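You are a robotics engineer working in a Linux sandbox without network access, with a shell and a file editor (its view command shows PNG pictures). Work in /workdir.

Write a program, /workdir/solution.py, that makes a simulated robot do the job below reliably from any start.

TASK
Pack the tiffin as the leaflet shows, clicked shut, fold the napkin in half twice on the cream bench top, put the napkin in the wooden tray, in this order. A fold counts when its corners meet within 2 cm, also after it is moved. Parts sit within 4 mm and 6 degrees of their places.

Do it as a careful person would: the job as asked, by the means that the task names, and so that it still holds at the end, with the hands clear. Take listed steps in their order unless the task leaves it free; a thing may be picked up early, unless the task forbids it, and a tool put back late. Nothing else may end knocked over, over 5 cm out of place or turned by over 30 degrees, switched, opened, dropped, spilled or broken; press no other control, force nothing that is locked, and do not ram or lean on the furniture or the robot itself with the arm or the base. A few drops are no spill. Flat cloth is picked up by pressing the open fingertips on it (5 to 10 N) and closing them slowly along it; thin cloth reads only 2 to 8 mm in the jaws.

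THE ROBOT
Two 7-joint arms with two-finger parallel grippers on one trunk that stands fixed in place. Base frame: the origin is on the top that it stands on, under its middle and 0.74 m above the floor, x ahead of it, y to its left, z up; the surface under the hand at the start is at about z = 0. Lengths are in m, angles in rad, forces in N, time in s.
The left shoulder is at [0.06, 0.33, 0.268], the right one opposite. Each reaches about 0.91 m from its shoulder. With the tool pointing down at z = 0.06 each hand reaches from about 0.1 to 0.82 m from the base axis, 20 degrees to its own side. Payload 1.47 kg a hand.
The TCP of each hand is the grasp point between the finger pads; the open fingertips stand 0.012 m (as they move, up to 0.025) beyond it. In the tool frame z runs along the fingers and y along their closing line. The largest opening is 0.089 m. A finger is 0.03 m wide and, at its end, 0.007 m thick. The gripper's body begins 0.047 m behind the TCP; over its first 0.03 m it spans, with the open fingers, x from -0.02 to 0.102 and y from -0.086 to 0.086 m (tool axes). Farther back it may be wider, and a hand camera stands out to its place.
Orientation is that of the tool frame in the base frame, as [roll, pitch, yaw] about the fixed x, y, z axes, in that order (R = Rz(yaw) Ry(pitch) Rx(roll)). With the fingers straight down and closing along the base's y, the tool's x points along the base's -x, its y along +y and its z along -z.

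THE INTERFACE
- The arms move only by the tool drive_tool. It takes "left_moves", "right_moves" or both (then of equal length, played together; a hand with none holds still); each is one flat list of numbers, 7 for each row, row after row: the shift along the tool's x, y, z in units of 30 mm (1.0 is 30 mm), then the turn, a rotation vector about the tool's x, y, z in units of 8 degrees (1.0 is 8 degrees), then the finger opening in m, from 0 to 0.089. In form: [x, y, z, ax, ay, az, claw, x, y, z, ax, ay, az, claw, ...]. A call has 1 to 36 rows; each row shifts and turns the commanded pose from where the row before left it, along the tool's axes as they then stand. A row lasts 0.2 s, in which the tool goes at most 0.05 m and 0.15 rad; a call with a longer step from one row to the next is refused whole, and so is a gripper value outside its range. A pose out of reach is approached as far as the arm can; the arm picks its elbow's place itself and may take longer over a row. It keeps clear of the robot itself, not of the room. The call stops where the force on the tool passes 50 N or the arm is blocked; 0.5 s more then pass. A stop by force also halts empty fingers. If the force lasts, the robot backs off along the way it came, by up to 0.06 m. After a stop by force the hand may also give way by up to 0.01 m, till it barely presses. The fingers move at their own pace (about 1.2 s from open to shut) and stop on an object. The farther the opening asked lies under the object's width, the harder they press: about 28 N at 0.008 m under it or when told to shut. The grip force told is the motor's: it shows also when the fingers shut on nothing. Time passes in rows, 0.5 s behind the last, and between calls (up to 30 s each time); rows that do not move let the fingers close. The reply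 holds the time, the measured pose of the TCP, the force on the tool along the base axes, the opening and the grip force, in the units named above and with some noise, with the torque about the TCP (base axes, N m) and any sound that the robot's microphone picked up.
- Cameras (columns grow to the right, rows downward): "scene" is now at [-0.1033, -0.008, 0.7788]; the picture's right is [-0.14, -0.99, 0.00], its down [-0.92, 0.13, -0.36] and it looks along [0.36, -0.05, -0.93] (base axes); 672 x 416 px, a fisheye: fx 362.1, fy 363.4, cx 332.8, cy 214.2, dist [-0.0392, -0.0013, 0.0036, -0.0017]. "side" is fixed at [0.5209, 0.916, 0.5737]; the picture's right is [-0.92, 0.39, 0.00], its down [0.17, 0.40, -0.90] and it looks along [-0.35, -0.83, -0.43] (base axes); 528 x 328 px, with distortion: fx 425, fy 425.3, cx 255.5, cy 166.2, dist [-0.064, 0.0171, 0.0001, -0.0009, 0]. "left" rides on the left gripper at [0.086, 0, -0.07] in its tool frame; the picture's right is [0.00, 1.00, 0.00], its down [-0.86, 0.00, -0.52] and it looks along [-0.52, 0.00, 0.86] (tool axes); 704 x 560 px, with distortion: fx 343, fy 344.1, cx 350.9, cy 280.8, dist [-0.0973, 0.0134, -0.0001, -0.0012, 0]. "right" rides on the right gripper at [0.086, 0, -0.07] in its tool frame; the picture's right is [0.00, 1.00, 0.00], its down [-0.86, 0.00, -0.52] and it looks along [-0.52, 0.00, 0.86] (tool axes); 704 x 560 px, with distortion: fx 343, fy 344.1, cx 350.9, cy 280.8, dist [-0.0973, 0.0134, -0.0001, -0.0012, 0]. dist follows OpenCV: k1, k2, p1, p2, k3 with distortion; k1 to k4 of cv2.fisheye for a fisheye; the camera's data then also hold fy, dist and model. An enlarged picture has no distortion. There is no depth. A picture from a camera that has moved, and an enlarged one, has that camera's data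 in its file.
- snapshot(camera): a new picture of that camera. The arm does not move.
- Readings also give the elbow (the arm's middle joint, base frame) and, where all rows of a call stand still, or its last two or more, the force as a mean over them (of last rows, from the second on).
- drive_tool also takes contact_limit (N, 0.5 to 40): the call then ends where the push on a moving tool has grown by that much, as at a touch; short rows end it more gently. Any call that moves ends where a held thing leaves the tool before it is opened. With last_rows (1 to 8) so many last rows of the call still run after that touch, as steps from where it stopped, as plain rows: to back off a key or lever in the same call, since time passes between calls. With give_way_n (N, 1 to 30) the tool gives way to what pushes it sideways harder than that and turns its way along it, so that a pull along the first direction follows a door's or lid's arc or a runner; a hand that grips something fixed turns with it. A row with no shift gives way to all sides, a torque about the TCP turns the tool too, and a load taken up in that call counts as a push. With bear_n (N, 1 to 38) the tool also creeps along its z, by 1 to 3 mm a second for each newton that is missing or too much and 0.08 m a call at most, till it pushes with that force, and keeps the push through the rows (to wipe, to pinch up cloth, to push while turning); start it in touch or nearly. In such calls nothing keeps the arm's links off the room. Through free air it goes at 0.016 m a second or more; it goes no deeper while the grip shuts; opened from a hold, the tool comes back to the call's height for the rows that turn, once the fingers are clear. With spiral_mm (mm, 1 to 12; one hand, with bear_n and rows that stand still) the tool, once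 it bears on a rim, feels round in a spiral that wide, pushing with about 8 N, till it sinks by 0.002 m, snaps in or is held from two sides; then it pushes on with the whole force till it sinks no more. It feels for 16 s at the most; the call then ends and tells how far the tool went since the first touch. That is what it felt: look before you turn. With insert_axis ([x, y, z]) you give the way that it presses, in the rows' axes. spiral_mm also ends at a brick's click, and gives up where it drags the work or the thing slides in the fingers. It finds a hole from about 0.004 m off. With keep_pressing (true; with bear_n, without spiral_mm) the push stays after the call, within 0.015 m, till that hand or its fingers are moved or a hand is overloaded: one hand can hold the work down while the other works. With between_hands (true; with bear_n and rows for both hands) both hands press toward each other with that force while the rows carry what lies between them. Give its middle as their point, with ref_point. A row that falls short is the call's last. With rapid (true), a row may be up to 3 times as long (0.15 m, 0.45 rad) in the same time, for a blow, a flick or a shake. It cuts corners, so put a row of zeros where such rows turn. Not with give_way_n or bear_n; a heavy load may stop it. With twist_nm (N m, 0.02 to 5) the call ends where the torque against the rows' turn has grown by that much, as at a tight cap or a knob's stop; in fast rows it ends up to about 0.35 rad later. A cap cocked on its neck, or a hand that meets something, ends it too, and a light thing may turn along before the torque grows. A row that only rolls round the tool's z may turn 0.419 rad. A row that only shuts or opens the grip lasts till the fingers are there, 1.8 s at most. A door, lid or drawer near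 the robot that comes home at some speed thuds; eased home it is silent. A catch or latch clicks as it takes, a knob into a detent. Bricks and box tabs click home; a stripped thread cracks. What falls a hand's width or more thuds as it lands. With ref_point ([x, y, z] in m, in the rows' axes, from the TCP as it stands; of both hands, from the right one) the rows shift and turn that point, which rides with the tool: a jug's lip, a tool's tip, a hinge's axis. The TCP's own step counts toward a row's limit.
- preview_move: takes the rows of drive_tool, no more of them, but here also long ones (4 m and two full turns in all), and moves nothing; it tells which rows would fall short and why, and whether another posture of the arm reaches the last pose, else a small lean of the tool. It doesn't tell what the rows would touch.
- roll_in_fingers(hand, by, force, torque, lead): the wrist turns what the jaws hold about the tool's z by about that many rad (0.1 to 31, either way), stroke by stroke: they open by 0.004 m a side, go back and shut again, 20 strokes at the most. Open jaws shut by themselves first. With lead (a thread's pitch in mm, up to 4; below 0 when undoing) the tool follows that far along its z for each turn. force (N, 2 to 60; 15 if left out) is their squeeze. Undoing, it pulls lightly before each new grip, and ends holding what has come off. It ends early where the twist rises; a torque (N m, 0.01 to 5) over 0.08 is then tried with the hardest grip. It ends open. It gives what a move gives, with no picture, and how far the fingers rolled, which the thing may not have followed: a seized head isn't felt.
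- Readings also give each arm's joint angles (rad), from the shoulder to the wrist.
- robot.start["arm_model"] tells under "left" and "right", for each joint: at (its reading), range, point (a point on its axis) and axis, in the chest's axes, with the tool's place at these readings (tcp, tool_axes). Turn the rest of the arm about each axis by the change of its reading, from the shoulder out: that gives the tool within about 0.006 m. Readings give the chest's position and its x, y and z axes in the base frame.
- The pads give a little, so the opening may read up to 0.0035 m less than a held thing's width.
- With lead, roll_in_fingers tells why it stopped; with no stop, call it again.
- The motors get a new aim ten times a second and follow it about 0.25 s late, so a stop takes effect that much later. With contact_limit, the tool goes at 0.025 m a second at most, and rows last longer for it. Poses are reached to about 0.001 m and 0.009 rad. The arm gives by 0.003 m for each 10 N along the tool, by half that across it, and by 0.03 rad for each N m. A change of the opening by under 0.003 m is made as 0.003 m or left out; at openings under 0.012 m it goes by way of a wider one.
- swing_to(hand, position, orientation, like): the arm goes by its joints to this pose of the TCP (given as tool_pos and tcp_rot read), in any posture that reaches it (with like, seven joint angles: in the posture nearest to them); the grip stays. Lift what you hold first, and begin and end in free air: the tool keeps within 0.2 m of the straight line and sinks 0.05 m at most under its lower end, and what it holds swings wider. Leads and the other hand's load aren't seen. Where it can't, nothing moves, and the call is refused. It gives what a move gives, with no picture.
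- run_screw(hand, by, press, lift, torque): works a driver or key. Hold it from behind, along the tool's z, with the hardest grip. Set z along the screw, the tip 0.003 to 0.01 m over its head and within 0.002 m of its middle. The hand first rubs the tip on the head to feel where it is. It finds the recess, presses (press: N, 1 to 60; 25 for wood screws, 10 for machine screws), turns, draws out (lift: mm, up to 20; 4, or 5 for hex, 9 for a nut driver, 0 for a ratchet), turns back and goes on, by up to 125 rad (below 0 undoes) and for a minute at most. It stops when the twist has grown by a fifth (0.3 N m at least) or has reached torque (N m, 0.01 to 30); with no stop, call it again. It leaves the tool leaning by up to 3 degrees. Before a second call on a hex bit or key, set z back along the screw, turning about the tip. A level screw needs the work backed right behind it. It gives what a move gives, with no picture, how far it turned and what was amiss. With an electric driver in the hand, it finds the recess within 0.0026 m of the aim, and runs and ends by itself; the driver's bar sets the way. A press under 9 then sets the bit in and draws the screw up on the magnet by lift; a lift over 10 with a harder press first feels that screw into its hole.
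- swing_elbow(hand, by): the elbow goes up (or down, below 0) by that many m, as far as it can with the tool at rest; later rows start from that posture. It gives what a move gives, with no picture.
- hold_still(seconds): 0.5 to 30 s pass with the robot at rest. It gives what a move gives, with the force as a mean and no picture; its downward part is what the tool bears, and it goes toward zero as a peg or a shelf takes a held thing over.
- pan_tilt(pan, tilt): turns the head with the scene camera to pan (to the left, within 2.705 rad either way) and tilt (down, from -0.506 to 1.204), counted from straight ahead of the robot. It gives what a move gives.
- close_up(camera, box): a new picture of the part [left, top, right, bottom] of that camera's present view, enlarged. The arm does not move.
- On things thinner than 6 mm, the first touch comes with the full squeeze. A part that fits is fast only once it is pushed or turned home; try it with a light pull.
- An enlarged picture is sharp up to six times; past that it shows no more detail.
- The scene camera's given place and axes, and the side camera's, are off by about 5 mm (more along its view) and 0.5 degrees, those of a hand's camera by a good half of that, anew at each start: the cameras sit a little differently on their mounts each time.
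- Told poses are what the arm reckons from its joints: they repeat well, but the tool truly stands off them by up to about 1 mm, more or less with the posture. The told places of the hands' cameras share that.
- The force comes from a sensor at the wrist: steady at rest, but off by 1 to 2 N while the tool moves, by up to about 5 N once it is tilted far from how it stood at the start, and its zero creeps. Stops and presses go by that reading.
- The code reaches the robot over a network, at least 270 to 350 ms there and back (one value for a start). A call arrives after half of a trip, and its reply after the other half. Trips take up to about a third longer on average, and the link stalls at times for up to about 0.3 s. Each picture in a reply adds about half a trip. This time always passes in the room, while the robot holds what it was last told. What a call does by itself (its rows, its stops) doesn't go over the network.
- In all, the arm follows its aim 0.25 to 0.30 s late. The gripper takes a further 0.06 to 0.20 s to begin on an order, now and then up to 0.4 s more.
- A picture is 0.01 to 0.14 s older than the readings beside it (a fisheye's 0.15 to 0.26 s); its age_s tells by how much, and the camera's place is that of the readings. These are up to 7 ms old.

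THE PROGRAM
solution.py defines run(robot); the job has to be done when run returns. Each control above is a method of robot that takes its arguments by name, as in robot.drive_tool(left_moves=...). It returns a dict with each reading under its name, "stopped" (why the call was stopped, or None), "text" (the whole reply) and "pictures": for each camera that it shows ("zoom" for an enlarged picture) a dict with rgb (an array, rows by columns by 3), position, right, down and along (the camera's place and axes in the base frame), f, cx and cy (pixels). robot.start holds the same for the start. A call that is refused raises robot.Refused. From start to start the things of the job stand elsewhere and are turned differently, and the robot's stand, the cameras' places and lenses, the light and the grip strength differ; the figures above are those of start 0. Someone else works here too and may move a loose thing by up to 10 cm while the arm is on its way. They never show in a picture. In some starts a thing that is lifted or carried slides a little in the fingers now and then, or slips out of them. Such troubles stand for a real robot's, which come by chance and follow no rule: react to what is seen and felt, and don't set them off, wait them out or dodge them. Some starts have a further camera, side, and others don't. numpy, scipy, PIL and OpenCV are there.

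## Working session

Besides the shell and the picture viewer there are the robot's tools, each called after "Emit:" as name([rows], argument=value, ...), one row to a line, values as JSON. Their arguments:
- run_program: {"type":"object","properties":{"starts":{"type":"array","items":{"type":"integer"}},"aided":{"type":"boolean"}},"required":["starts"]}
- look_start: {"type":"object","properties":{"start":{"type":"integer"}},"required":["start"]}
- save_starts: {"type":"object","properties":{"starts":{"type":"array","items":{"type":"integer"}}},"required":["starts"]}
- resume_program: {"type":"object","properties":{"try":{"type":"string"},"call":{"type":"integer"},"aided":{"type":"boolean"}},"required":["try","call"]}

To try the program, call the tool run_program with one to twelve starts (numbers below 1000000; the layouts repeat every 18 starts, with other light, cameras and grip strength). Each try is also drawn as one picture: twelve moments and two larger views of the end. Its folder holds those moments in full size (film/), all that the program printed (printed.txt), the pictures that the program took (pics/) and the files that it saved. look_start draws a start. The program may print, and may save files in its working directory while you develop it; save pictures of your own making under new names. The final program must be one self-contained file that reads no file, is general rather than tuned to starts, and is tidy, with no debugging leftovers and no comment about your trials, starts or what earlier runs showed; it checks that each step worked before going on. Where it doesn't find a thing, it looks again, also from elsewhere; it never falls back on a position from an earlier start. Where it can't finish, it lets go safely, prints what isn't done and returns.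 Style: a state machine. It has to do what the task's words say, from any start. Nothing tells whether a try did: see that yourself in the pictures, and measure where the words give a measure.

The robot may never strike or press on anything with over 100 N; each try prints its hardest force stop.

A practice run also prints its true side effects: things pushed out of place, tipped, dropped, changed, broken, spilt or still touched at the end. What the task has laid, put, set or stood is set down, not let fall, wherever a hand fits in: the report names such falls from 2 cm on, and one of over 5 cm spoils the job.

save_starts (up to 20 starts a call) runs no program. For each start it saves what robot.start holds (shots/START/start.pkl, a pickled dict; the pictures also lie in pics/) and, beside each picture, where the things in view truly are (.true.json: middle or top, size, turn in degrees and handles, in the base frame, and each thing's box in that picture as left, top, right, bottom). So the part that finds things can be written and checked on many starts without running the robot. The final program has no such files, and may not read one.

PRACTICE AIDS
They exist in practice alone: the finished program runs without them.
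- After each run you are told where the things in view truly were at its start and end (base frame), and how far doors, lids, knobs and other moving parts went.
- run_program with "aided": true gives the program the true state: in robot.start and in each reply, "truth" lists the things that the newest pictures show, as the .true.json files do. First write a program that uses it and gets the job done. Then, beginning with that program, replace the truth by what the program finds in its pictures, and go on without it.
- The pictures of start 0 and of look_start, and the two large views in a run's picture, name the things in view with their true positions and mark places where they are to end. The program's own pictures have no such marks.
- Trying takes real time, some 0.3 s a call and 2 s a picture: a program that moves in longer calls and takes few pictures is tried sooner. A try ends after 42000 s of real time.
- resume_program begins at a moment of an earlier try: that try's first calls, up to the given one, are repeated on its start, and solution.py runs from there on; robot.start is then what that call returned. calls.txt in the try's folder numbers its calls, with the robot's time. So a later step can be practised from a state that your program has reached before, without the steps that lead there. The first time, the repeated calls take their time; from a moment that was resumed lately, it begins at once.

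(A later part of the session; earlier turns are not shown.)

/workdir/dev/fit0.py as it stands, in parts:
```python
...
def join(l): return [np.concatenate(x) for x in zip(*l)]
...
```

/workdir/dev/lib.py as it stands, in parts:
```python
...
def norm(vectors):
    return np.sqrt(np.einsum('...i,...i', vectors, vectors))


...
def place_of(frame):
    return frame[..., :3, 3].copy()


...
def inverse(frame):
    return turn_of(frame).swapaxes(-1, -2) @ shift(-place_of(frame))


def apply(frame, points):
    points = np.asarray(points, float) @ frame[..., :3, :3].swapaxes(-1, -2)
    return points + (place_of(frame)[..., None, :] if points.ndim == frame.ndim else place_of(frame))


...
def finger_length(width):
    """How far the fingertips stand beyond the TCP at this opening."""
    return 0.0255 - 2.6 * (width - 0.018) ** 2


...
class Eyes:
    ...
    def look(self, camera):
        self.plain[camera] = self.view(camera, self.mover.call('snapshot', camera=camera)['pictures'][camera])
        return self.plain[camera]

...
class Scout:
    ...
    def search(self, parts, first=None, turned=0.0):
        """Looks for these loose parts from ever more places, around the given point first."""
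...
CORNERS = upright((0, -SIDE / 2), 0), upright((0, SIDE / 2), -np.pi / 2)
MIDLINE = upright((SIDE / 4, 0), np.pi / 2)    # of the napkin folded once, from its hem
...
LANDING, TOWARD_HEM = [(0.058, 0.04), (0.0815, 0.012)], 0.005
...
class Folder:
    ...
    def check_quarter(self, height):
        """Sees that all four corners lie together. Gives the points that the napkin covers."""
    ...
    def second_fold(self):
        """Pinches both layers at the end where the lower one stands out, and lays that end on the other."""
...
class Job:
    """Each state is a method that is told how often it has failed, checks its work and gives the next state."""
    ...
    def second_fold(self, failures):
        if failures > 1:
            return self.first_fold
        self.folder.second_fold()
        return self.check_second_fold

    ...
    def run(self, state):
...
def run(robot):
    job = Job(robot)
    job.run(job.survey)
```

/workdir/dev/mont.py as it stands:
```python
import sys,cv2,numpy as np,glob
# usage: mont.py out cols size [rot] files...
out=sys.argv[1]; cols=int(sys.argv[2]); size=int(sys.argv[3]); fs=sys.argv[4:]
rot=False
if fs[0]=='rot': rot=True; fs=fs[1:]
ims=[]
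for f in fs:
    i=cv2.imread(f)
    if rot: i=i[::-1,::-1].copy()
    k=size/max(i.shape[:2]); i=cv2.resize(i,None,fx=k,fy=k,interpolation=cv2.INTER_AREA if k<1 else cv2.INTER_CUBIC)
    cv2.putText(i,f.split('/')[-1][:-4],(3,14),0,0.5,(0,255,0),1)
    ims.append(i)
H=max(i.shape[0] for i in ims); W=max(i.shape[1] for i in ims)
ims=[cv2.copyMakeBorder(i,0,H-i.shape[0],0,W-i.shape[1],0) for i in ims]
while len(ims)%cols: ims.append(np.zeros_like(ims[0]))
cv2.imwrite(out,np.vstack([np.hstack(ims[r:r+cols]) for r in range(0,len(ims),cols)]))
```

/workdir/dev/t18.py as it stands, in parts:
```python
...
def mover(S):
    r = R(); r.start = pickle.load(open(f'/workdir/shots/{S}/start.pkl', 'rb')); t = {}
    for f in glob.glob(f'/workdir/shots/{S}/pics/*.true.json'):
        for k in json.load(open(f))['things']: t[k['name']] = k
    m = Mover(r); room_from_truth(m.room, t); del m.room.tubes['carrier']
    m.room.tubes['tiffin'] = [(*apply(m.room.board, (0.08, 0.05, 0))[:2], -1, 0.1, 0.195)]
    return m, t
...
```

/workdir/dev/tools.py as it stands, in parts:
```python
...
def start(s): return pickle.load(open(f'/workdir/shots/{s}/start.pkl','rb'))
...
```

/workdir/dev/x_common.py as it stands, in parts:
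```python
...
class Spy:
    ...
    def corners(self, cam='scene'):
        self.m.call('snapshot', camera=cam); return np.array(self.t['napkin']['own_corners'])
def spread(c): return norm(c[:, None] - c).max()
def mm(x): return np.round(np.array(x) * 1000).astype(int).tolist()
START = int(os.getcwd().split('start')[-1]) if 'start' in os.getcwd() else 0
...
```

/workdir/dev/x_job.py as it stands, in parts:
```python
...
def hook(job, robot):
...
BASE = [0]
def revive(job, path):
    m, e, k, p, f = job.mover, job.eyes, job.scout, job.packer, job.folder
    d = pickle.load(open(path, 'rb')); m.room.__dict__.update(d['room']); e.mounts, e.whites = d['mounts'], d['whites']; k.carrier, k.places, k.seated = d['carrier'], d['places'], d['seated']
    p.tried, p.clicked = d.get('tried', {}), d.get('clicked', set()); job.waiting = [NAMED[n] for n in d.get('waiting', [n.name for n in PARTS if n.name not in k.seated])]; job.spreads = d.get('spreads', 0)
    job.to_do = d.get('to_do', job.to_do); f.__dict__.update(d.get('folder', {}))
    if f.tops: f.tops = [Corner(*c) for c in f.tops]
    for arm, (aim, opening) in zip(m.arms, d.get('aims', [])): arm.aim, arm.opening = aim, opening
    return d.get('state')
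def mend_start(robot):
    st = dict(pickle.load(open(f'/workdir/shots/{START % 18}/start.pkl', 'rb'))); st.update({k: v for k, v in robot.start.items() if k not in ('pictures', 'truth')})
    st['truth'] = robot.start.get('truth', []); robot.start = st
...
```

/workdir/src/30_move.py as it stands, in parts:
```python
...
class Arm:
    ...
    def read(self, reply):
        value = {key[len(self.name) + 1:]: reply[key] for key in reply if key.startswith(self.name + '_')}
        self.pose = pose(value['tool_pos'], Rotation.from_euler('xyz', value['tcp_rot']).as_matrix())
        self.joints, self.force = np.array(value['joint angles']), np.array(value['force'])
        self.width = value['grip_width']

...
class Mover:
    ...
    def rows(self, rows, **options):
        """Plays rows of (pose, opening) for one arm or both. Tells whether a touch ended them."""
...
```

View /workdir/v/m1.png

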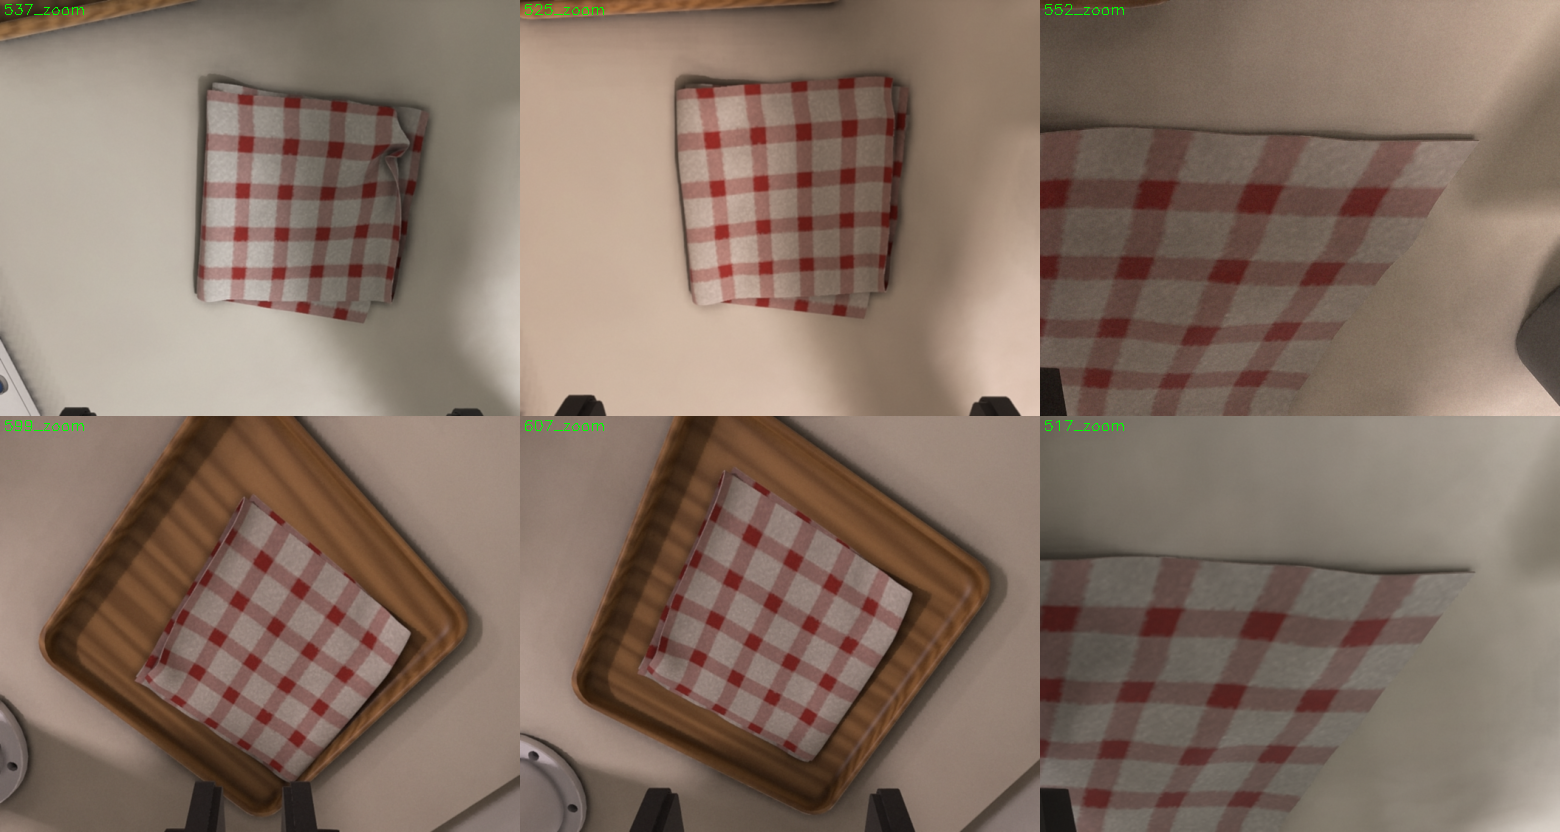

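```bash
cd /workdir; cat dev/e_n.py; cat src/45_gingham.py
```

```text
def run(robot):
    try:
        job=Job(robot); s=hook(job,robot); f=job.folder; name,values=VARIANTS.get(START,('',{})); print(name,end=': '); globals().update(values)
        for n in range(3):
            if attempt(job.survey,n): break
        attempt(job.uncover,0)
        for n in range(3):
            if attempt(job.calibrate,n): break
        away(job); layer_notes(job,s); state=job.first_fold
        while state==job.first_fold and job.spreads<6:
            job.note('STATE','first_fold')
            try: state=job.first_fold(0)
            except Setback as e: print('[',str(e)[:40],']',end=' '); job.spreads+=1; job.recover(e)
        print('spreads',job.spreads,end=' '); attempt(f.check_strip); print('sense',f.sense,end=' '); f.sense=1; onward(job)
    except Exception: print(traceback.format_exc()[-200:].replace('^','').replace('~',''))
VARIANTS={}


# ------------------------------------------------------- seeing the napkin

SIDE = 0.30
PERIOD, STRIPE = 0.0311, 0.0105
FIRST_STRIPE = {'red': 0.0, 'white': 0.0202}
HEMS = list(product(FIRST_STRIPE, repeat=2))
MIDWAY = (0.115, 0.001), (0.001, 0.115)    # squares halfway along the edges that run off a hem's two corners


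def disc(size):
    return cv2.getStructuringElement(cv2.MORPH_ELLIPSE, (size, size))


def stripes_in(image, white):
    """1 on narrow bands that are redder than what lies around them, else 0, whatever the shade."""
    red, green, blue = np.moveaxis(np.log(cv2.GaussianBlur(image, (0, 0), 0.7) / white + 0.08), -1, 0)
    redness = np.maximum(red - green - np.maximum(green - blue, 0), -0.05).astype(np.float32)
    ground = cv2.morphologyEx(cv2.GaussianBlur(redness, (0, 0), 1.5), cv2.MORPH_OPEN, disc(19))
    return np.clip((redness - cv2.blur(np.minimum(ground, 0.06), (9, 9)) - 0.045) / 0.06, 0, 1)


def on_stripe(distance, hem):
    return abs((distance - FIRST_STRIPE[hem] + PERIOD / 2) % PERIOD - PERIOD / 2) < STRIPE / 2


def corner_pattern(x, y, hems, size=0.062, margin=0.034, outside=0.25):
    """The napkin's corner, lying in the quarter of positive x and y: stripes 1, white and bench below 0."""
    near = (x < size) & (y < size) & (x > -margin) & (y > -margin)
    cloth = np.where(on_stripe(x, hems[0]) | on_stripe(y, hems[1]), 1.0, -1.0)
    return near * np.where((x > 0) & (y > 0), cloth, -outside)


@dataclass
class Corner:
    """A corner of the napkin: its hems run along the pose's x and y; hems tells the colour of each."""
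    pose: np.ndarray
    hems: tuple
    score: float

    def opposite(self):
        """The corner across the napkin from this one."""
        hems = tuple('red' if hem == 'white' else 'white' for hem in self.hems)
        return Corner(self.pose @ upright((SIDE, SIDE), np.pi), hems, 0)

    def precedes(self, other):
        """Whether the other one can be the next corner along this one's y."""
        x, y, _ = local(self.pose, place_of(other.pose))
        askew = wrap(yaw_of(other.pose) - yaw_of(self.pose) + np.pi / 2)
        return (self.hems[0] == other.hems[1] and self.hems[1] != other.hems[0]
                and y > 0.1 and np.hypot(x, y) < SIDE + 0.015 and abs(askew) < 1.6)


class Gingham:
    """The napkin's stripes as seen from above."""

    def __init__(self, view, centre, reach, height=0.002):
        self.grid = level_grid(centre - reach, centre + reach, height, 0.0015)
        image, seen = view.flattened(self.grid)
        self.values, self.seen = (stripes_in(image, view.white) * seen).astype(np.float32), seen.astype(np.float32)

    def at(self, points, image=None):
        image = self.values if image is None else image
        return sample(image, (points[..., :2] - self.grid[0, 0, :2]) / 0.0015)

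    def mask(self):
        stripes = cv2.morphologyEx((self.values > 0.5).astype(np.uint8), cv2.MORPH_OPEN, np.ones((2, 2)))
        filled = cv2.morphologyEx(stripes, cv2.MORPH_CLOSE, disc(21))
        _, labels, stats, _ = cv2.connectedComponentsWithStats(filled)
        return labels == 1 + stats[1:, cv2.CC_STAT_AREA].argmax() if len(stats) > 1 else filled > 0

    def cloth(self):
        """The points that the napkin covers."""
        return self.grid[self.mask()]

    def rim(self, depth):
        """Points all round the napkin, so far inside its outline."""
        inner = cv2.distanceTransform(self.mask().astype(np.uint8), cv2.DIST_L2, 5) * 0.0015 > depth
        contours = cv2.findContours(inner.astype(np.uint8), cv2.RETR_EXTERNAL, cv2.CHAIN_APPROX_NONE)[0]
        if not contours:
            raise Setback('the napkin is not to be seen')
        pixels = np.vstack(contours)
        return self.grid[pixels[::6, 0, 1], pixels[::6, 0, 0]] * [1, 1, 0]

    def box(self, frame):
        """The smallest rectangle around the napkin, turned about like this frame: its pose and its size."""
        cloth = self.cloth()
        if len(cloth) < 3000:
            raise Setback('the napkin is not to be seen')
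        frames = frame @ turn(Z, np.arange(-30, 30.1, 0.5) * DEG)
        ends = np.quantile(apply(inverse(frames), cloth[::3])[..., :2], (0.002, 0.998), axis=1)
        best = (ends[1] - ends[0]).prod(1).argmin()
        middle = apply(frames[best], vector(*ends[:, best].mean(0)))
        return upright((*middle[:2], cloth[0, 2]), yaw_of(frames[best])), ends[1, best] - ends[0, best]

    def slide(self, frame, own, weights, reach, swing):
        """The pose near this one at which the weighted points gather the most, and that sum."""
        shifts = level_grid((-reach, -reach), (reach * 1.01, reach * 1.01), 0, reach / 3).reshape(-1, 1, 3)
        frames = frame @ turn(Z, np.linspace(-swing, swing, 7))
        scores = self.at(apply(frames, own)[:, None] + shifts) @ weights
        turned, shifted = np.unravel_index(scores.argmax(), scores.shape)
        return shift(shifts[shifted, 0]) @ frames[turned], scores.max()

    def settle(self, frame, hems):
        """The corner that fits best near this pose. Its score is 1 for a flat corner on a bare top."""
        own = level_grid((-0.034, -0.034), (0.062, 0.062), 0, 0.0013).reshape(-1, 3)
        weights, seen = corner_pattern(own[:, 0], own[:, 1], hems), self.at(apply(frame, own), self.seen) > 0.5
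        parts = [seen & part for part in (weights == 1, weights == -1, (own[:, :2] < -0.003).any(1))]
        weights = sum(factor * part / max(part.sum(), 600) for factor, part in zip((1, -1, -2), parts))
        frame, score = self.slide(frame, own, weights, 0.003, 4 * DEG)
        return Corner(frame, hems, score)

    def face(self, frame, hems, origin=(0.001, 0.001), reach=0.014):
        """The top layer's corner near this pose, by a square of its stripes alone; scored by the least flat patch."""
        own = level_grid(origin, np.add(origin, 0.055), 0, 0.0013).reshape(-1, 3)
        signs = corner_pattern(own[:, 0], own[:, 1], hems, size=1)
        own = own - own.mean(0)
        frame = frame @ shift(np.add(origin, 0.0275))
        for reach, swing in ((reach, 12 * DEG), (0.004, 3 * DEG), (0.0015, 1 * DEG)):
            frame = self.slide(frame, own, signs - signs.mean(), reach, swing)[0]
        values, patches = self.at(apply(frame, own)), (own[:, :2] > 0) @ [1, 2]
        score = min(values[(patches == i) & (signs > 0)].mean() - values[(patches == i) & (signs < 0)].mean()
                    for i in range(4))
        return Corner(frame @ shift(-np.add(origin, 0.0275)), hems, score)

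    def overhang(self, corner):
        """How far the lower layers stand out beyond the two hems of this corner."""
        x, y, _ = local(corner.pose, self.cloth())
        return np.array([-np.sort(np.r_[one[abs(other - 0.025) < 0.04], [0.05] * 8])[7]
                         for one, other in ((x, y), (y, x))])

    def pairs(self):
        """The corners that can be the two ends of a hem."""
        return [(first, second) for first, second in product(self.corners, repeat=2) if first.precedes(second)]

    @cached_property
    def corners(self):
        """The corners that lie flat and free, the clearest first."""
        found = [self.settle(frame, hems) for hems in HEMS
                 for _, frame in find_pattern(self.values, self.grid, partial(corner_pattern, hems=hems), 0.088,
                                              np.arange(0, 360, 6) * DEG, count=5)]
        kept = []
        for corner in sorted(found, key=lambda corner: -corner.score):
            if corner.score > 0.65 and all(apart(corner.pose, other.pose) > 0.05 for other in kept):
                kept.append(corner)
        return kept
```

```bash
cd /workdir; cat > dev/t76.py <<'EOF'
import re,glob,sys,numpy as np
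for f in sorted(sum([glob.glob(f'runs/{r}_start*/log.txt') for r in sys.argv[1:]],[])):
    t=open(f).read(); run=f.split('/')[1]; st=int(run.split('start')[1])
    i=t.find(' strip ')
    if i<0: continue
    site=re.findall(r'site (\[\S+ \S+\] -?\d+ \(.*\))',t[:i])[-1]; t=t[i:]
    sp=re.search(r'site (-?1) (\[.*?\])',t)
    if not sp: continue
    strip=np.array(eval(re.search(r'true (\[\[.*\]\])',t)[1])); t=t[sp.start():]
    sights=re.findall(r'sight \S+ (\[.*?\])',t)[:3]; w=re.search(r' w (\[.*?\])',t)
    qs=re.findall(r'quarter (\[.*?\]) beyond (\[.*?\]).* true (\[\[.*\]\]) (\d+)',t)
    if not qs: continue
    c=np.array(eval(qs[0][2])); e=np.array(eval(qs[-1][2]))
    def rel(c): return ' '.join(f'{x:3d},{y:3d}' for x,y in (c[[0,3,2]]-c[1])[:,:2])+f' z{c[0,2]-c[1,2]:2d}'
    print(run[:3],f'{st:3d} L{st%18:<2d}',site.replace(' ',''),sp[1],sp[2].replace(' ',','),' '.join(s.replace(' ','') for s in sights),w[1].replace('0.00','').replace(' ',''),'|',rel(c),qs[0][3],'| end',rel(e),qs[-1][3])
EOF
python3 dev/t76.py 125 126 127
```

```text
125  36 L0  [305,-228]-90(-1,-1) 1 [0.2,0.2] [0,-4] [0,-1] [-5,-1] [29,32] |   4,  6  -1,  1  -5, -1 z11 15 | end  10, 11   2,  9  -3,  0 z10 20
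125  38 L2  [275,-73]-90(-1,-1) 1 [0.2,0.2] [0,-4] [1,-2] [-1,16] [44,32] |   4, -5  -5,  3  -6, -3 z 5 12 | end   8, -2  -2,  3  -3, -2 z 8 13
125  39 L3  [305,-57]-90(-1,-1) 1 [0.2,0.2] [0,-2] [0,-2] [-2,10] [82,37] |   6,  3  -2,  2  -4, -3 z11 15 | end  11, 12   1, 11  -1, -1 z11 20
125  41 L5  [305,-61]-90(-1,-1) 1 [0.2,0.2] [0,-4] [0,-2] [-7,4] [37,27] |   6, -2   0, -4  -8, -6 z12 19 | end  10,  4   4,  2  -3, -2 z12 18
125  42 L6  [305,-260]-80(-1,-1) 1 [0.2,0.2] [-1,-4] [1,-2] [-4,-1] [27,27] |   7, -2  -2,  1  -7,  0 z12 18 | end   9,  0   0,  2  -5,  2 z13 19
125  43 L7  [275,-85]-100(-1,-1) 1 [0.2,0.2] [1,-3] [1,-1] [-6,4] [27,32] |   5, -4  -1, -4  -3, -4 z12 14 | end   8, -5   0, -4  -2, -2 z12 15
125  44 L8  [260,-78]-90(-1,-1) 1 [0.2,0.2] [-2,-3] [0,-2] [-6,3] [36,32] |  11, -4   0, -5  -4, -5 z11 19 | end  17,  6   3,  4  -2, -3 z11 23
125  46 L10 [290,-193]-90(-1,-1) 1 [0.2,0.2] [0,-3] [1,-2] [-8,5] [31,31] |   3,  4  -1, -2  -7, -1 z11 15 | end   6,  6   0,  1  -4,  1 z11 16
125  47 L11 [290,-189]-90(-1,-1) 1 [0.2,0.2] [2,-7] [1,-2] [-8,7] [28,32] |   3,  9  -6, 11  -6, -3 z 7 17 | end   9, 15  -1, 16  -3, -1 z 7 21
125  49 L13 [275,-85]-100(-1,-1) 1 [0.2,0.2] [-4,-5] [0,-2] [-4,2] [28,32] |   8,  0  -4,  3  -6, -6 z11 18 | end  10,  3   1,  7  -1, -1 z11 15
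125  51 L15 [305,-40]-90(1,1) 1 [0.2,0.2] [-1,-5] [0,-2] [-8,3] [35,35] |   3, -5  10, 13  -8, -7 z 3 26 | end   8, -2  16, 16  -1, -2 z 4 25
126  54 L0  [305,-223]-90(-1,-1) 1 [0.2,0.2] [0,-1] [0,-2] [3,3] [36,31] |  -4, -3  -9, -7  -6, -1 z10 11 | end   5,  0  -3, -4  -4,  0 z11 13
126  57 L3  [275,-69]-90(-1,-1) 1 [0.2,0.2] [-2,-2] [2,-2] [-5,0] [27,75] |   1,-10  -5,-11  -6, -6 z 7 12 | end   9, -7   0, -8  -2, -3 z 9 15
126  59 L5  [305,-56]-90(-1,-1) 1 [0.2,0.2] [0,-4] [0,-1] [-8,6] [28,32] |   0,-11 -10, -9  -8, -5 z13 17 | end   9, -8   0, -6  -2, -3 z13 18
126  61 L7  [275,-83]-100(-1,-1) 1 [0.2,0.2] [0,-3] [-3,-1] [-2,-1] [37,28] |  -1,-14  -5,-17  -6, -4 z 8 18 | end   5,-13  -1,-15  -3, -2 z 8 16
126  66 L12 [275,-105]-90(-1,-1) 1 [0.2,0.2] [-1,-3] [1,-2] [-7,3] [36,27] |  -4, -5 -10, -6  -7, -6 z 9 13 | end   6, -2  -2, -1  -4, -3 z10 13
126  69 L15 [305,-46]-90(1,1) 1 [0.2,0.2] [-1,-5] [2,-3] [-5,1] [35,32] |  -4, -4  -9, -7  -7, -5 z10 12 | end   5, -4  -3, -4  -5, -2 z11 14
126  71 L17 [275,-17]-80(1,1) 1 [0.2,0.2] [1,-5] [3,-2] [-5,3] [32,32] |  -4, -5  -8, -7  -5, -6 z 8 11 | end   5, -5  -1, -5  -2, -5 z 8 11
127  64 L10 [305,-267]-90(1,-1) 1 [0.2,0.2] [3,-1] [0,-2] [-5,-3] [32,32] |  -3,  3  -7, -6  -5, -1 z 3 10 | end   4,  4  -1, -3  -3,  0 z 3 9
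127  67 L13 [275,-88]-100(-1,-1) 1 [0.2,0.2] [2,-3] [0,-1] [-7,5] [27,32] |  16,  9  -8,-12  -9, -4 z 2 32 | end  16,  9  -8,-12  -9, -4 z 2 32
127  68 L14 [275,-79]-90(-1,-1) 1 [0.2,0.2] [1,-3] [1,-2] [-7,1] [35,59] |   4, -9  -1,-14  -4, -6 z10 16 | end   9, -8   3,-10  -2, -3 z12 17
127  72 L0  [305,-230]-90(-1,-1) 1 [0.2,0.2] [0,-2] [2,-2] [-5,0] [36,32] |   0, -1  -9, -4  -6, -1 z12 13 | end   6, -1  -3, -4  -2, -2 z12 14
127  73 L1  [290,-188]-90(-1,-1) 1 [0.2,0.2] [-2,-6] [0,-2] [-2,3] [32,32] |  -1, -4 -12, -4  -7, -1 z 6 13 | end   5, -4  -5, -4  -4, -1 z 6 11
127  74 L2  [275,-71]-90(-1,-1) 1 [0.2,0.2] [1,-4] [0,-1] [-9,4] [61,29] |   8,-24  -5,-19  -8, -2 z 9 28 | end   8,-24  -5,-19  -8, -2 z 9 28
127  78 L6  [290,-185]-90(-1,-1) 1 [0.2,0.2] [-4,-4] [0,0] [-6,1] [36,32] |  -3, -1  -8, -5  -8, -2 z11 12 | end   2,  0  -4, -2  -5,  0 z11 12
127  80 L8  [275,-79]-90(-1,-1) 1 [0.2,0.2] [3,-2] [1,-1] [-7,1] [32,32] |   7,-17  -2,-18  -5, -5 z13 23 | end  13,-13   3,-14  -2, -2 z14 23
127  88 L16 [260,-84]-90(-1,-1) 1 [0.1,0.3] [-1,-4] [-1,-1] [-5,5] [29,29] |  -3, -9  -5, -7  -8, -1 z 2 10 | end   5, -9   0, -7  -4, -1 z 4 12
```

```bash
cd /workdir; cat dev/e_u.py | head -60; cat dev/x_common.py | head -50; cat dev/job.sh dev/build.sh; grep -n "STATE second_fold" runs/127_start{74,80,67}/log.txt runs/126_start61/log.txt
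```

```text
# resume from a strip: second fold, slide, stow; V[START] = (run, call, globals)
TRAY=True
def layer_notes(job, s):
    f = job.folder; old = f.note; st = {}
    def note(tag, *a):
        old(tag, *a)
        if tag == 'w': print('w', mm(np.array(a[0]) * 10), end=' ')
        if tag == 'strip' or tag == 'site' and f.hem is not None and 'o' not in st:
            c = apply(inverse(f.hem @ MIDLINE), s.corners()); d = np.argsort(c[:, 0]); pairs = [d[:2], d[2:]]
            top = [p[norm(s.corners()[p] - place_of(f.hem @ CORNERS[i])).argmin()] for i, p in enumerate(pairs)]
            if (top[0] - top[1]) % 2 == 0: top[1] = [q for q in pairs[1] if q != top[1]][0]
            low = [[q for q in p if q != t][0] for p, t in zip(pairs, top)]; st['o'] = [low[0], top[0], top[1], low[1]]
            print('S', str(mm((c[low] - c[top])[:, :2])).replace(' ', ''), end=' | ')
        if tag in ('quarter',) and 'o' in st and (tag != 'stroked' or st.setdefault('n', []).append(1) or len(st['n']) % 2):
            c = apply(inverse(f.quarter), s.corners())[st['o'][::f.sense]] * [-1, -f.sense, 1]; z = c[:, 2] - c[:, 2].min(); d = c - c[2]
            print(tag[0], f'x{mm(d[[0, 1, 3], 0])}', *([f'y{mm(d[[0, 1, 3], 1])} z{mm(z[:2])} ={mm(spread(c))}'] if tag == 'quarter' else []), sep='', end=' | ')
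    f.note = note
def attempt(step, *a):
    try: return step(*a)
    except Setback as e: print(f'[{step.__name__}: {str(e)[:40]}]', end=' ')
def onward(job):
    f = job.folder
    job.note('STATE', 'second_fold'); f.second_fold(); attempt(f.check_quarter, 0); job.note('STATE', 'slide')
    if not TRAY: return
    job.scout.find_tray(job.mover.right); tray = f.face_tray(); job.note('STATE', 'stow')
    for n in range(3):
        attempt(f.check_quarter, 0)
        try: f.stow(tray, TIP_DEPTH + 0.003 * n); break
        except Setback as e: print('[stow', str(e)[:40], ']', end=' '); job.recover(e)
    attempt(job.check_tray, 0); c = place_of(inverse(tray) @ f.quarter); print('at', mm(c[:2]), round(wrap(yaw_of(f.quarter) - yaw_of(tray)) / DEG), end=' '); job.note('STATE', 'centre'); f.centre(tray); attempt(job.check_tray, 0)
def run(robot):
    try:
        r, call, values = V[START]; globals().update(values); mend_start(robot); job = Job(robot); BASE[0] = call; s = hook(job, robot)
        revive(job, f'/workdir/runs/{r:03d}_start{START}/st_{call}.pkl'); job.eyes.look('left'); job.eyes.look('right')
        layer_notes(job, s); job.folder.sense = 1; onward(job)
    except Exception: print(traceback.format_exc()[-400:].replace('^', '').replace('~', ''))

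import os
np.set_printoptions(precision=3, suppress=True, linewidth=200)
class Spy:
    def __init__(self, m, robot):
        self.t = {t['name']: t for t in robot.start.get('truth', [])}; self.m = m; call = m.call; self.n = 0
        def spy(control, **kw):
            try: r = call(control, **kw)
            except Setback as why: print('REFUSED', str(why)[:250], *([mm(kw['position']), np.round(kw['like'], 2), 'from', mm(place_of(m.arms[kw['hand'] == 'right'].pose)), np.round(m.arms[kw['hand'] == 'right'].joints, 2)] if 'like' in kw else []), file=open('log.txt', 'a')); raise
            self.n += 1
            if r.get('stopped') and 'spiral_mm' not in kw and ('contact_limit' not in kw or max(norm(a.force) for a in m.arms) > 15): print('STOPPED', self.n, control, r['stopped'][:120], [(mm(place_of(a.pose)), np.round(a.force).tolist()) for a in m.arms], file=open('log.txt', 'a'))
            for t in r.get('truth', []): self.t[t['name']] = t
            if 'time_s' in r: self.time = r['time_s']
            self.text = r['text']
            return r
        m.call = spy
    def corners(self, cam='scene'):
        self.m.call('snapshot', camera=cam); return np.array(self.t['napkin']['own_corners'])
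def spread(c): return norm(c[:, None] - c).max()
def mm(x): return np.round(np.array(x) * 1000).astype(int).tolist()
START = int(os.getcwd().split('start')[-1]) if 'start' in os.getcwd() else 0
def room_from_truth(room, t, packed=True):
    k = t['tiffin carrier']; C = upright([*k['centre'][:2], 0], k['yaw']*DEG) @ shift([-0.011, 0.022, 0])
    f = lambda x, y: tuple(apply(C, [x, y, 0])[:2])
    T = lambda x, y, r, z: tube((*f(x, y), z), r)
    room.tubes['carrier'] = [T(0, 0, 0.058, 0.008), T(0, -0.0785, 0.023, 0.012), T(0.0744, 0, 0.013, 0.037), T(0.0507, 0, 0.007, 0.155), T(-0.0507, 0, 0.007, 0.155)]
    room.tubes['tiffin'] = [T(0, 0, 0.06, 0.185), T(0, -0.0785, 0.023, 0.045), T(0.0744, 0, 0.015, 0.125)]
    k = t['napkin tray']; room.tray = upright([*k['top'][:2], 0], k['yaw']*DEG)
    k = t.get('yellow chopping board', {'centre': [0.35, 0.475] if t.get('tiffin spoon', {'centre': [1]})['centre'][0] > 0.18 else [0.3, 0.525], 'yaw': -90}); room.board = upright([*k['centre'][:2], 0], (k['yaw']+90)*DEG)
    k = t['leaflet']; room.leaflet = upright([*k['centre'][:2], 0], (k['yaw']+90)*DEG) @ shift([-0.0965, 0, 0])
    room.right = min(-0.44, room.tray[1, 3] - 0.18); room.front = t['cream bench top']['top'][0] + 0.38
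    return C
def why(m, arm, goals, width, ignore=(), partner=NOBODY):
    goals = in_pieces([goals], 0.1, 0.6)[0]; out = []
    for swing in (0, 1, -1):
        joints = arm.seeds(goals[0][None], swing)
        for n, g in enumerate(goals):
            joints, ok = arm.solve(g[None], joints)
            if not ok[0]: out.append(f'ik@{n}/{len(goals)} {np.round(joints[0], 1)}'); break
            column, upper, fore, _, hand = arm.balls(joints[0], width); links = np.vstack([upper, fore])
            terms = dict(hand=m.room.gap(hand, ignore), links=m.room.gap(links) - 0.01, self=ball_gap(hand, np.vstack([column, upper, MAST])) - 0.012, mast=ball_gap(links, MAST) - 0.015, fore=ball_gap(fore, column) + 0.01, partner=ball_gap(np.vstack([links, hand]), partner) - 0.016)
            k = min(terms, key=terms.get)
            if terms[k] < 0: out.append(f'{k}{mm(terms[k])}@{n}/{len(goals)}'); break
        else: return 'ok'
    return ','.join(out)
def setup(robot):
    m = Mover(robot); s = Spy(m, robot); e = Eyes(m); f = Folder(m, e)
    room_from_truth(m.room, s.t)
    def note(*a):
        c = s.corners() if a[0] in ('back', 'over', 'done', 'done2', 'hung', 'done3') else None
#!/bin/bash
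# job.sh ['START: (run, call[, pkl, state])', ...] [extra devfile]
cd /workdir; echo "RESUME = {$1}" > /tmp/e_job.py
dev/build.sh dev/x_common.py dev/x_job.py $2 /tmp/e_job.py; python3 -c "import solution"
#!/bin/bash
cd /workdir; cat src/*.py > dev/lib.py; cat dev/lib.py "$@" > solution.py; python3 -m py_compile solution.py
python3 dev/names.py | head -6
runs/127_start74/log.txt:249:893 STATE second_fold call 440
runs/127_start80/log.txt:264:1006 STATE second_fold call 483
runs/127_start67/log.txt:245:953 STATE second_fold call 453
runs/126_start61/log.txt:246:961 STATE second_fold call 453
```

```bash
cd /workdir; z(){ ls runs/$1/pics/*zoom.png | sed -n "$2p"; }; fs=""; for c in 490 508 526 545 564 582 600 620 640; do n=$(grep close_up runs/127_start74/calls.txt | awk -v c=$c '$1<=c+4' | wc -l); fs="$fs $(z 127_start74 $n)"; done; python3 dev/mont.py v/m1.png 5 330 $fs; sed -n '/1276 w/,$p' runs/127_start74/log.txt | grep -E "rough|pair|hang|SETB" | cut -c1-100 | tr '\n' ';'
```

```text
1284 hang 0.0926;1300 rough;1350 hang 0.1431;1369 rough;1421 hang 0.0956;1438 rough;1476 SETBACK first_fold the fingers closed on no cloth;1497 rough;1548 hang 0.1425;1570 rough;1621 hang 0.1131;1638 pair 266 -5 [0.81 0.66 0.82 0.19];1691 hang 0.1154;1713 rough;1783 hang 0.1292;1803 SETBACK first_fold the napkin does not come to lie flat;1807 SETBACK first_fold the napkin does not come to lie flat;1810 SETBACK first_fold the napkin does not come to lie flat;1814 SETBACK first_fold the napkin does not come to lie flat;1817 SETBACK first_fold the napkin does not come to lie flat;1821 SETBACK first_fold the napkin does not come to lie flat;1824 pair 307 -3 [0.87 0.65 0.87 0.85];1824 SETBACK first_fold the napkin does not come to lie flat;
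```

View /workdir/v/m1.png

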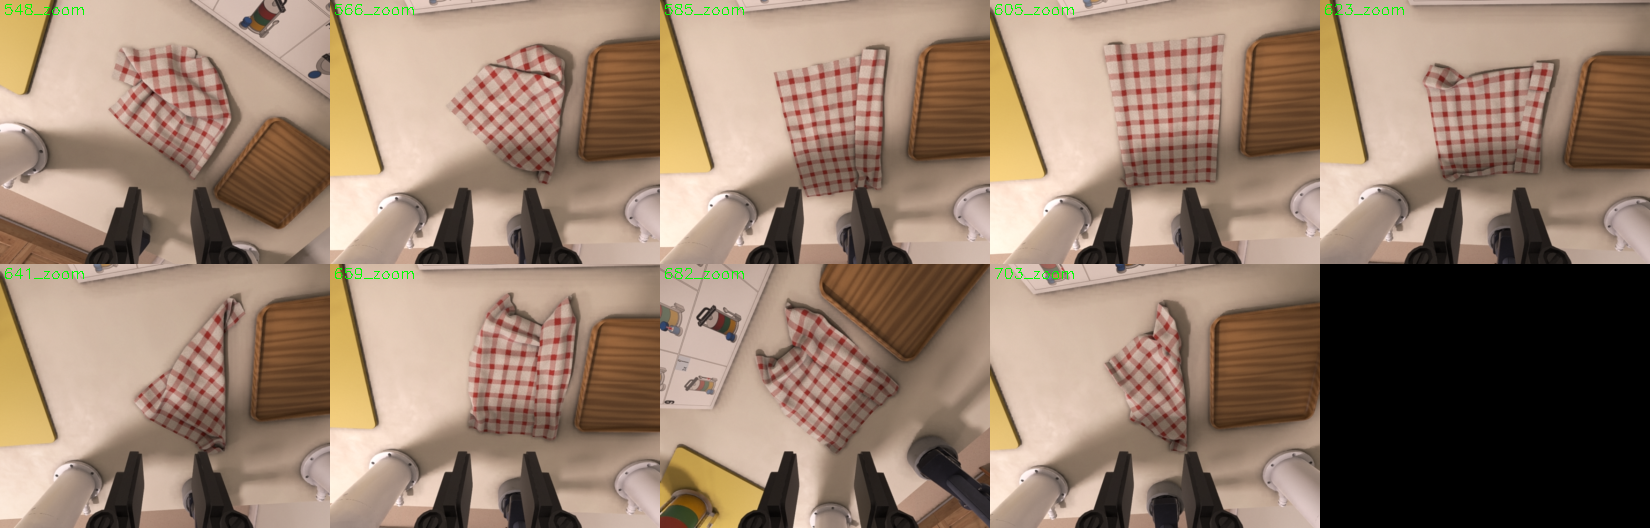

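```bash
cd /workdir
cat > dev/e_s.py <<'EOF'
# stage log of the second fold (true corners in the strip's first line frame); V[START] = (run, call, globals)
def stage_notes(job, s):
    f = job.folder; old = f.note; st = {}
    def note(tag, *a):
        old(tag, *a)
        if tag == 'site' and f.hem is not None and len(a) == 3 and np.ndim(a[0]) == 0:
            st['L'] = f.hem @ MIDLINE; c = apply(inverse(st['L']), s.corners()); near = np.argsort(c[:, 0] * f.sense)
            top = lambda p, i: p[norm(c[p] - place_of(inverse(MIDLINE) @ CORNERS[i])).argmin()]
            st['o'] = near; st['n'] = 0
        if 'L' in st and tag in ('w', 'sight', 'laid', 'stroked', 'site'):
            st['n'] += tag == 'sight'
            if tag == 'sight' and st['n'] != 3: return
            c = apply(inverse(st['L']), s.corners())[st['o']]
            tips = [apply(inverse(st['L']) @ arm.pose, finger_length(arm.width) * Z) for arm in job.mover.arms]
            print(tag, 'T', str(mm(c[:2])).replace(' ', ''), 'B', str(mm(c[2:, :2])).replace(' ', ''), *([str(mm(tips)).replace(' ', ''), [np.round(arm.force).astype(int).tolist() for arm in job.mover.arms]] if tag != 'site' else []), *(a if tag in ('w', 'sight') else []))
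        if tag == 'quarter': st.pop('L', None); print('Q', a[0], a[2], a[4], mm(spread(s.corners())))
    f.note = note
def run(robot):
    try:
        r, call, values = V[START]; globals().update(values); mend_start(robot); job = Job(robot); BASE[0] = call; s = hook(job, robot)
        revive(job, f'/workdir/runs/{r:03d}_start{START}/st_{call}.pkl'); job.eyes.look('left'); job.eyes.look('right')
        stage_notes(job, s); job.folder.second_fold(); job.folder.check_quarter(0)
    except Exception: print(traceback.format_exc()[-200:].replace('^', '').replace('~', ''))
EOF
echo "V={74:(127,440,{}),67:(127,453,{}),80:(127,483,{})}" > /tmp/v.py; dev/build.sh dev/x_common.py dev/x_job.py dev/e_s.py /tmp/v.py
```

```text
(no output)
```

Emit:
resume_program(try="127_start74", call=440, aided=true)

```text
start 74: the program ran to its end; ended at 969 s after 40 calls; force stops 0; side effects: none; picture: runs/129_start74/film.png
truly, at the start (base frame, m): tiffin carrier middle [0.328, 0.181, 0.077], turned -31.0 degrees; yellow tin middle [0.467, 0.535, 0.029], turned -90.0 degrees; green tin middle [0.467, 0.415, 0.029], turned -90.0 degrees; red tin middle [0.35, 0.535, 0.029], turned -90.0 degrees; pickle pot middle [0.26, 0.572, 0.022], turned -90.0 degrees; steel cover middle [0.35, 0.415, 0.022], turned -90.0 degrees; tiffin spoon middle [0.209, 0.57, 0.066], turned -90.0 degrees; salt pot middle [0.26, 0.508, 0.027], turned -90.0 degrees; pickle lid middle [0.26, 0.445, 0.016], turned 90.0 degrees; carrying handle middle [0.17, 0.498, 0.015], turned 160.0 degrees; salt lid middle [0.26, 0.377, 0.016], turned 90.0 degrees; napkin middle [0.355, 0.018, 0.015], its own corners [[0.338, -0.032, 0.001], [0.257, 0.022, 0.03], [0.318, 0.166, 0.009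], [0.483, -0.007, 0.001]], 41% lying open; cream bench top top [0.332, 0.125, 0.0], turned 90.0 degrees; napkin tray top [0.319, -0.227, 0.005], turned -88.0 degrees; leaflet middle [0.598, 0.008, 0.133], turned -87.0 degrees; red tape gun middle [0.241, 0.939, 0.029], turned 10.0 degrees
truly, at the end (base frame, m): tiffin carrier middle [0.412, 0.536, 0.086], turned 180.0 degrees; yellow tin middle [0.423, 0.514, 0.034], turned 118.0 degrees; green tin middle [0.422, 0.514, 0.07], turned 90.0 degrees; red tin middle [0.422, 0.514, 0.106], turned 119.0 degrees; pickle pot middle [0.423, 0.515, 0.103], turned 120.0 degrees; steel cover middle [0.424, 0.515, 0.135], turned 120.0 degrees; tiffin spoon middle [0.354, 0.516, 0.066], turned -90.0 degrees; salt pot middle [0.423, 0.592, 0.031], turned 105.0 degrees; pickle lid middle [0.423, 0.515, 0.112], turned -61.0 degrees; carrying handle middle [0.423, 0.515, 0.173], turned -180.0 degrees; salt lid middle [0.423, 0.592, 0.046], turned -105.0 degrees; napkin middle [0.236, 0.009, 0.003], its own corners [[0.156, -0.037, 0.007], [0.18, -0.062, 0.001], [0.16, -0.071, 0.001], [0.166, -0.077, 0.008]], 28% lying open; cream bench top top [0.332, 0.125, 0.0], turned 90.0 degrees; napkin tray top [0.319, -0.227, 0.005], turned -88.0 degrees; wooden tray middle [0.319, -0.227, 0.011], turned -88.0 degrees; leaflet middle [0.598, 0.008, 0.133], turned -87.0 degrees
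site T [[-156,55,1],[-136,86,6]] B [[147,69],[168,72]]
w T [[-132,18,1],[-79,81,1]] B [[147,70],[166,77]] [[-76,-49,5],[-67,64,5]] [[0, -3, 0], [0, 2, -1]] [0.0032, 0.0023]
sight T [[-21,3,11],[12,72,46]] B [[146,71],[164,79]] [[22,-55,55],[23,56,55]] [[0, -1, 0], [0, 0, -1]] 0.87 [-13, -4]
laid T [[40,19,7],[89,82,11]] B [[147,71],[167,81]] [[101,-49,41],[95,61,43]] [[0, -1, 0], [0, 0, -1]]
stroked T [[119,39,9],[106,82,9]] B [[94,71],[114,80]] [[46,-55,33],[40,53,33]] [[0, -1, 0], [-1, 0, -1]]
stroked T [[117,47,7],[107,87,8]] B [[93,72],[113,81]] [[82,-52,33],[79,56,34]] [[0, -1, 0], [0, 0, 0]]
Q [159, 161] [0, 3] [159, 158] 41

  File "solution.py", line 2222, in check_quarter
    raise Setback('the corners of the second fold do not meet')
<run_path>.Setback: the corners of the second fold do not meet
```

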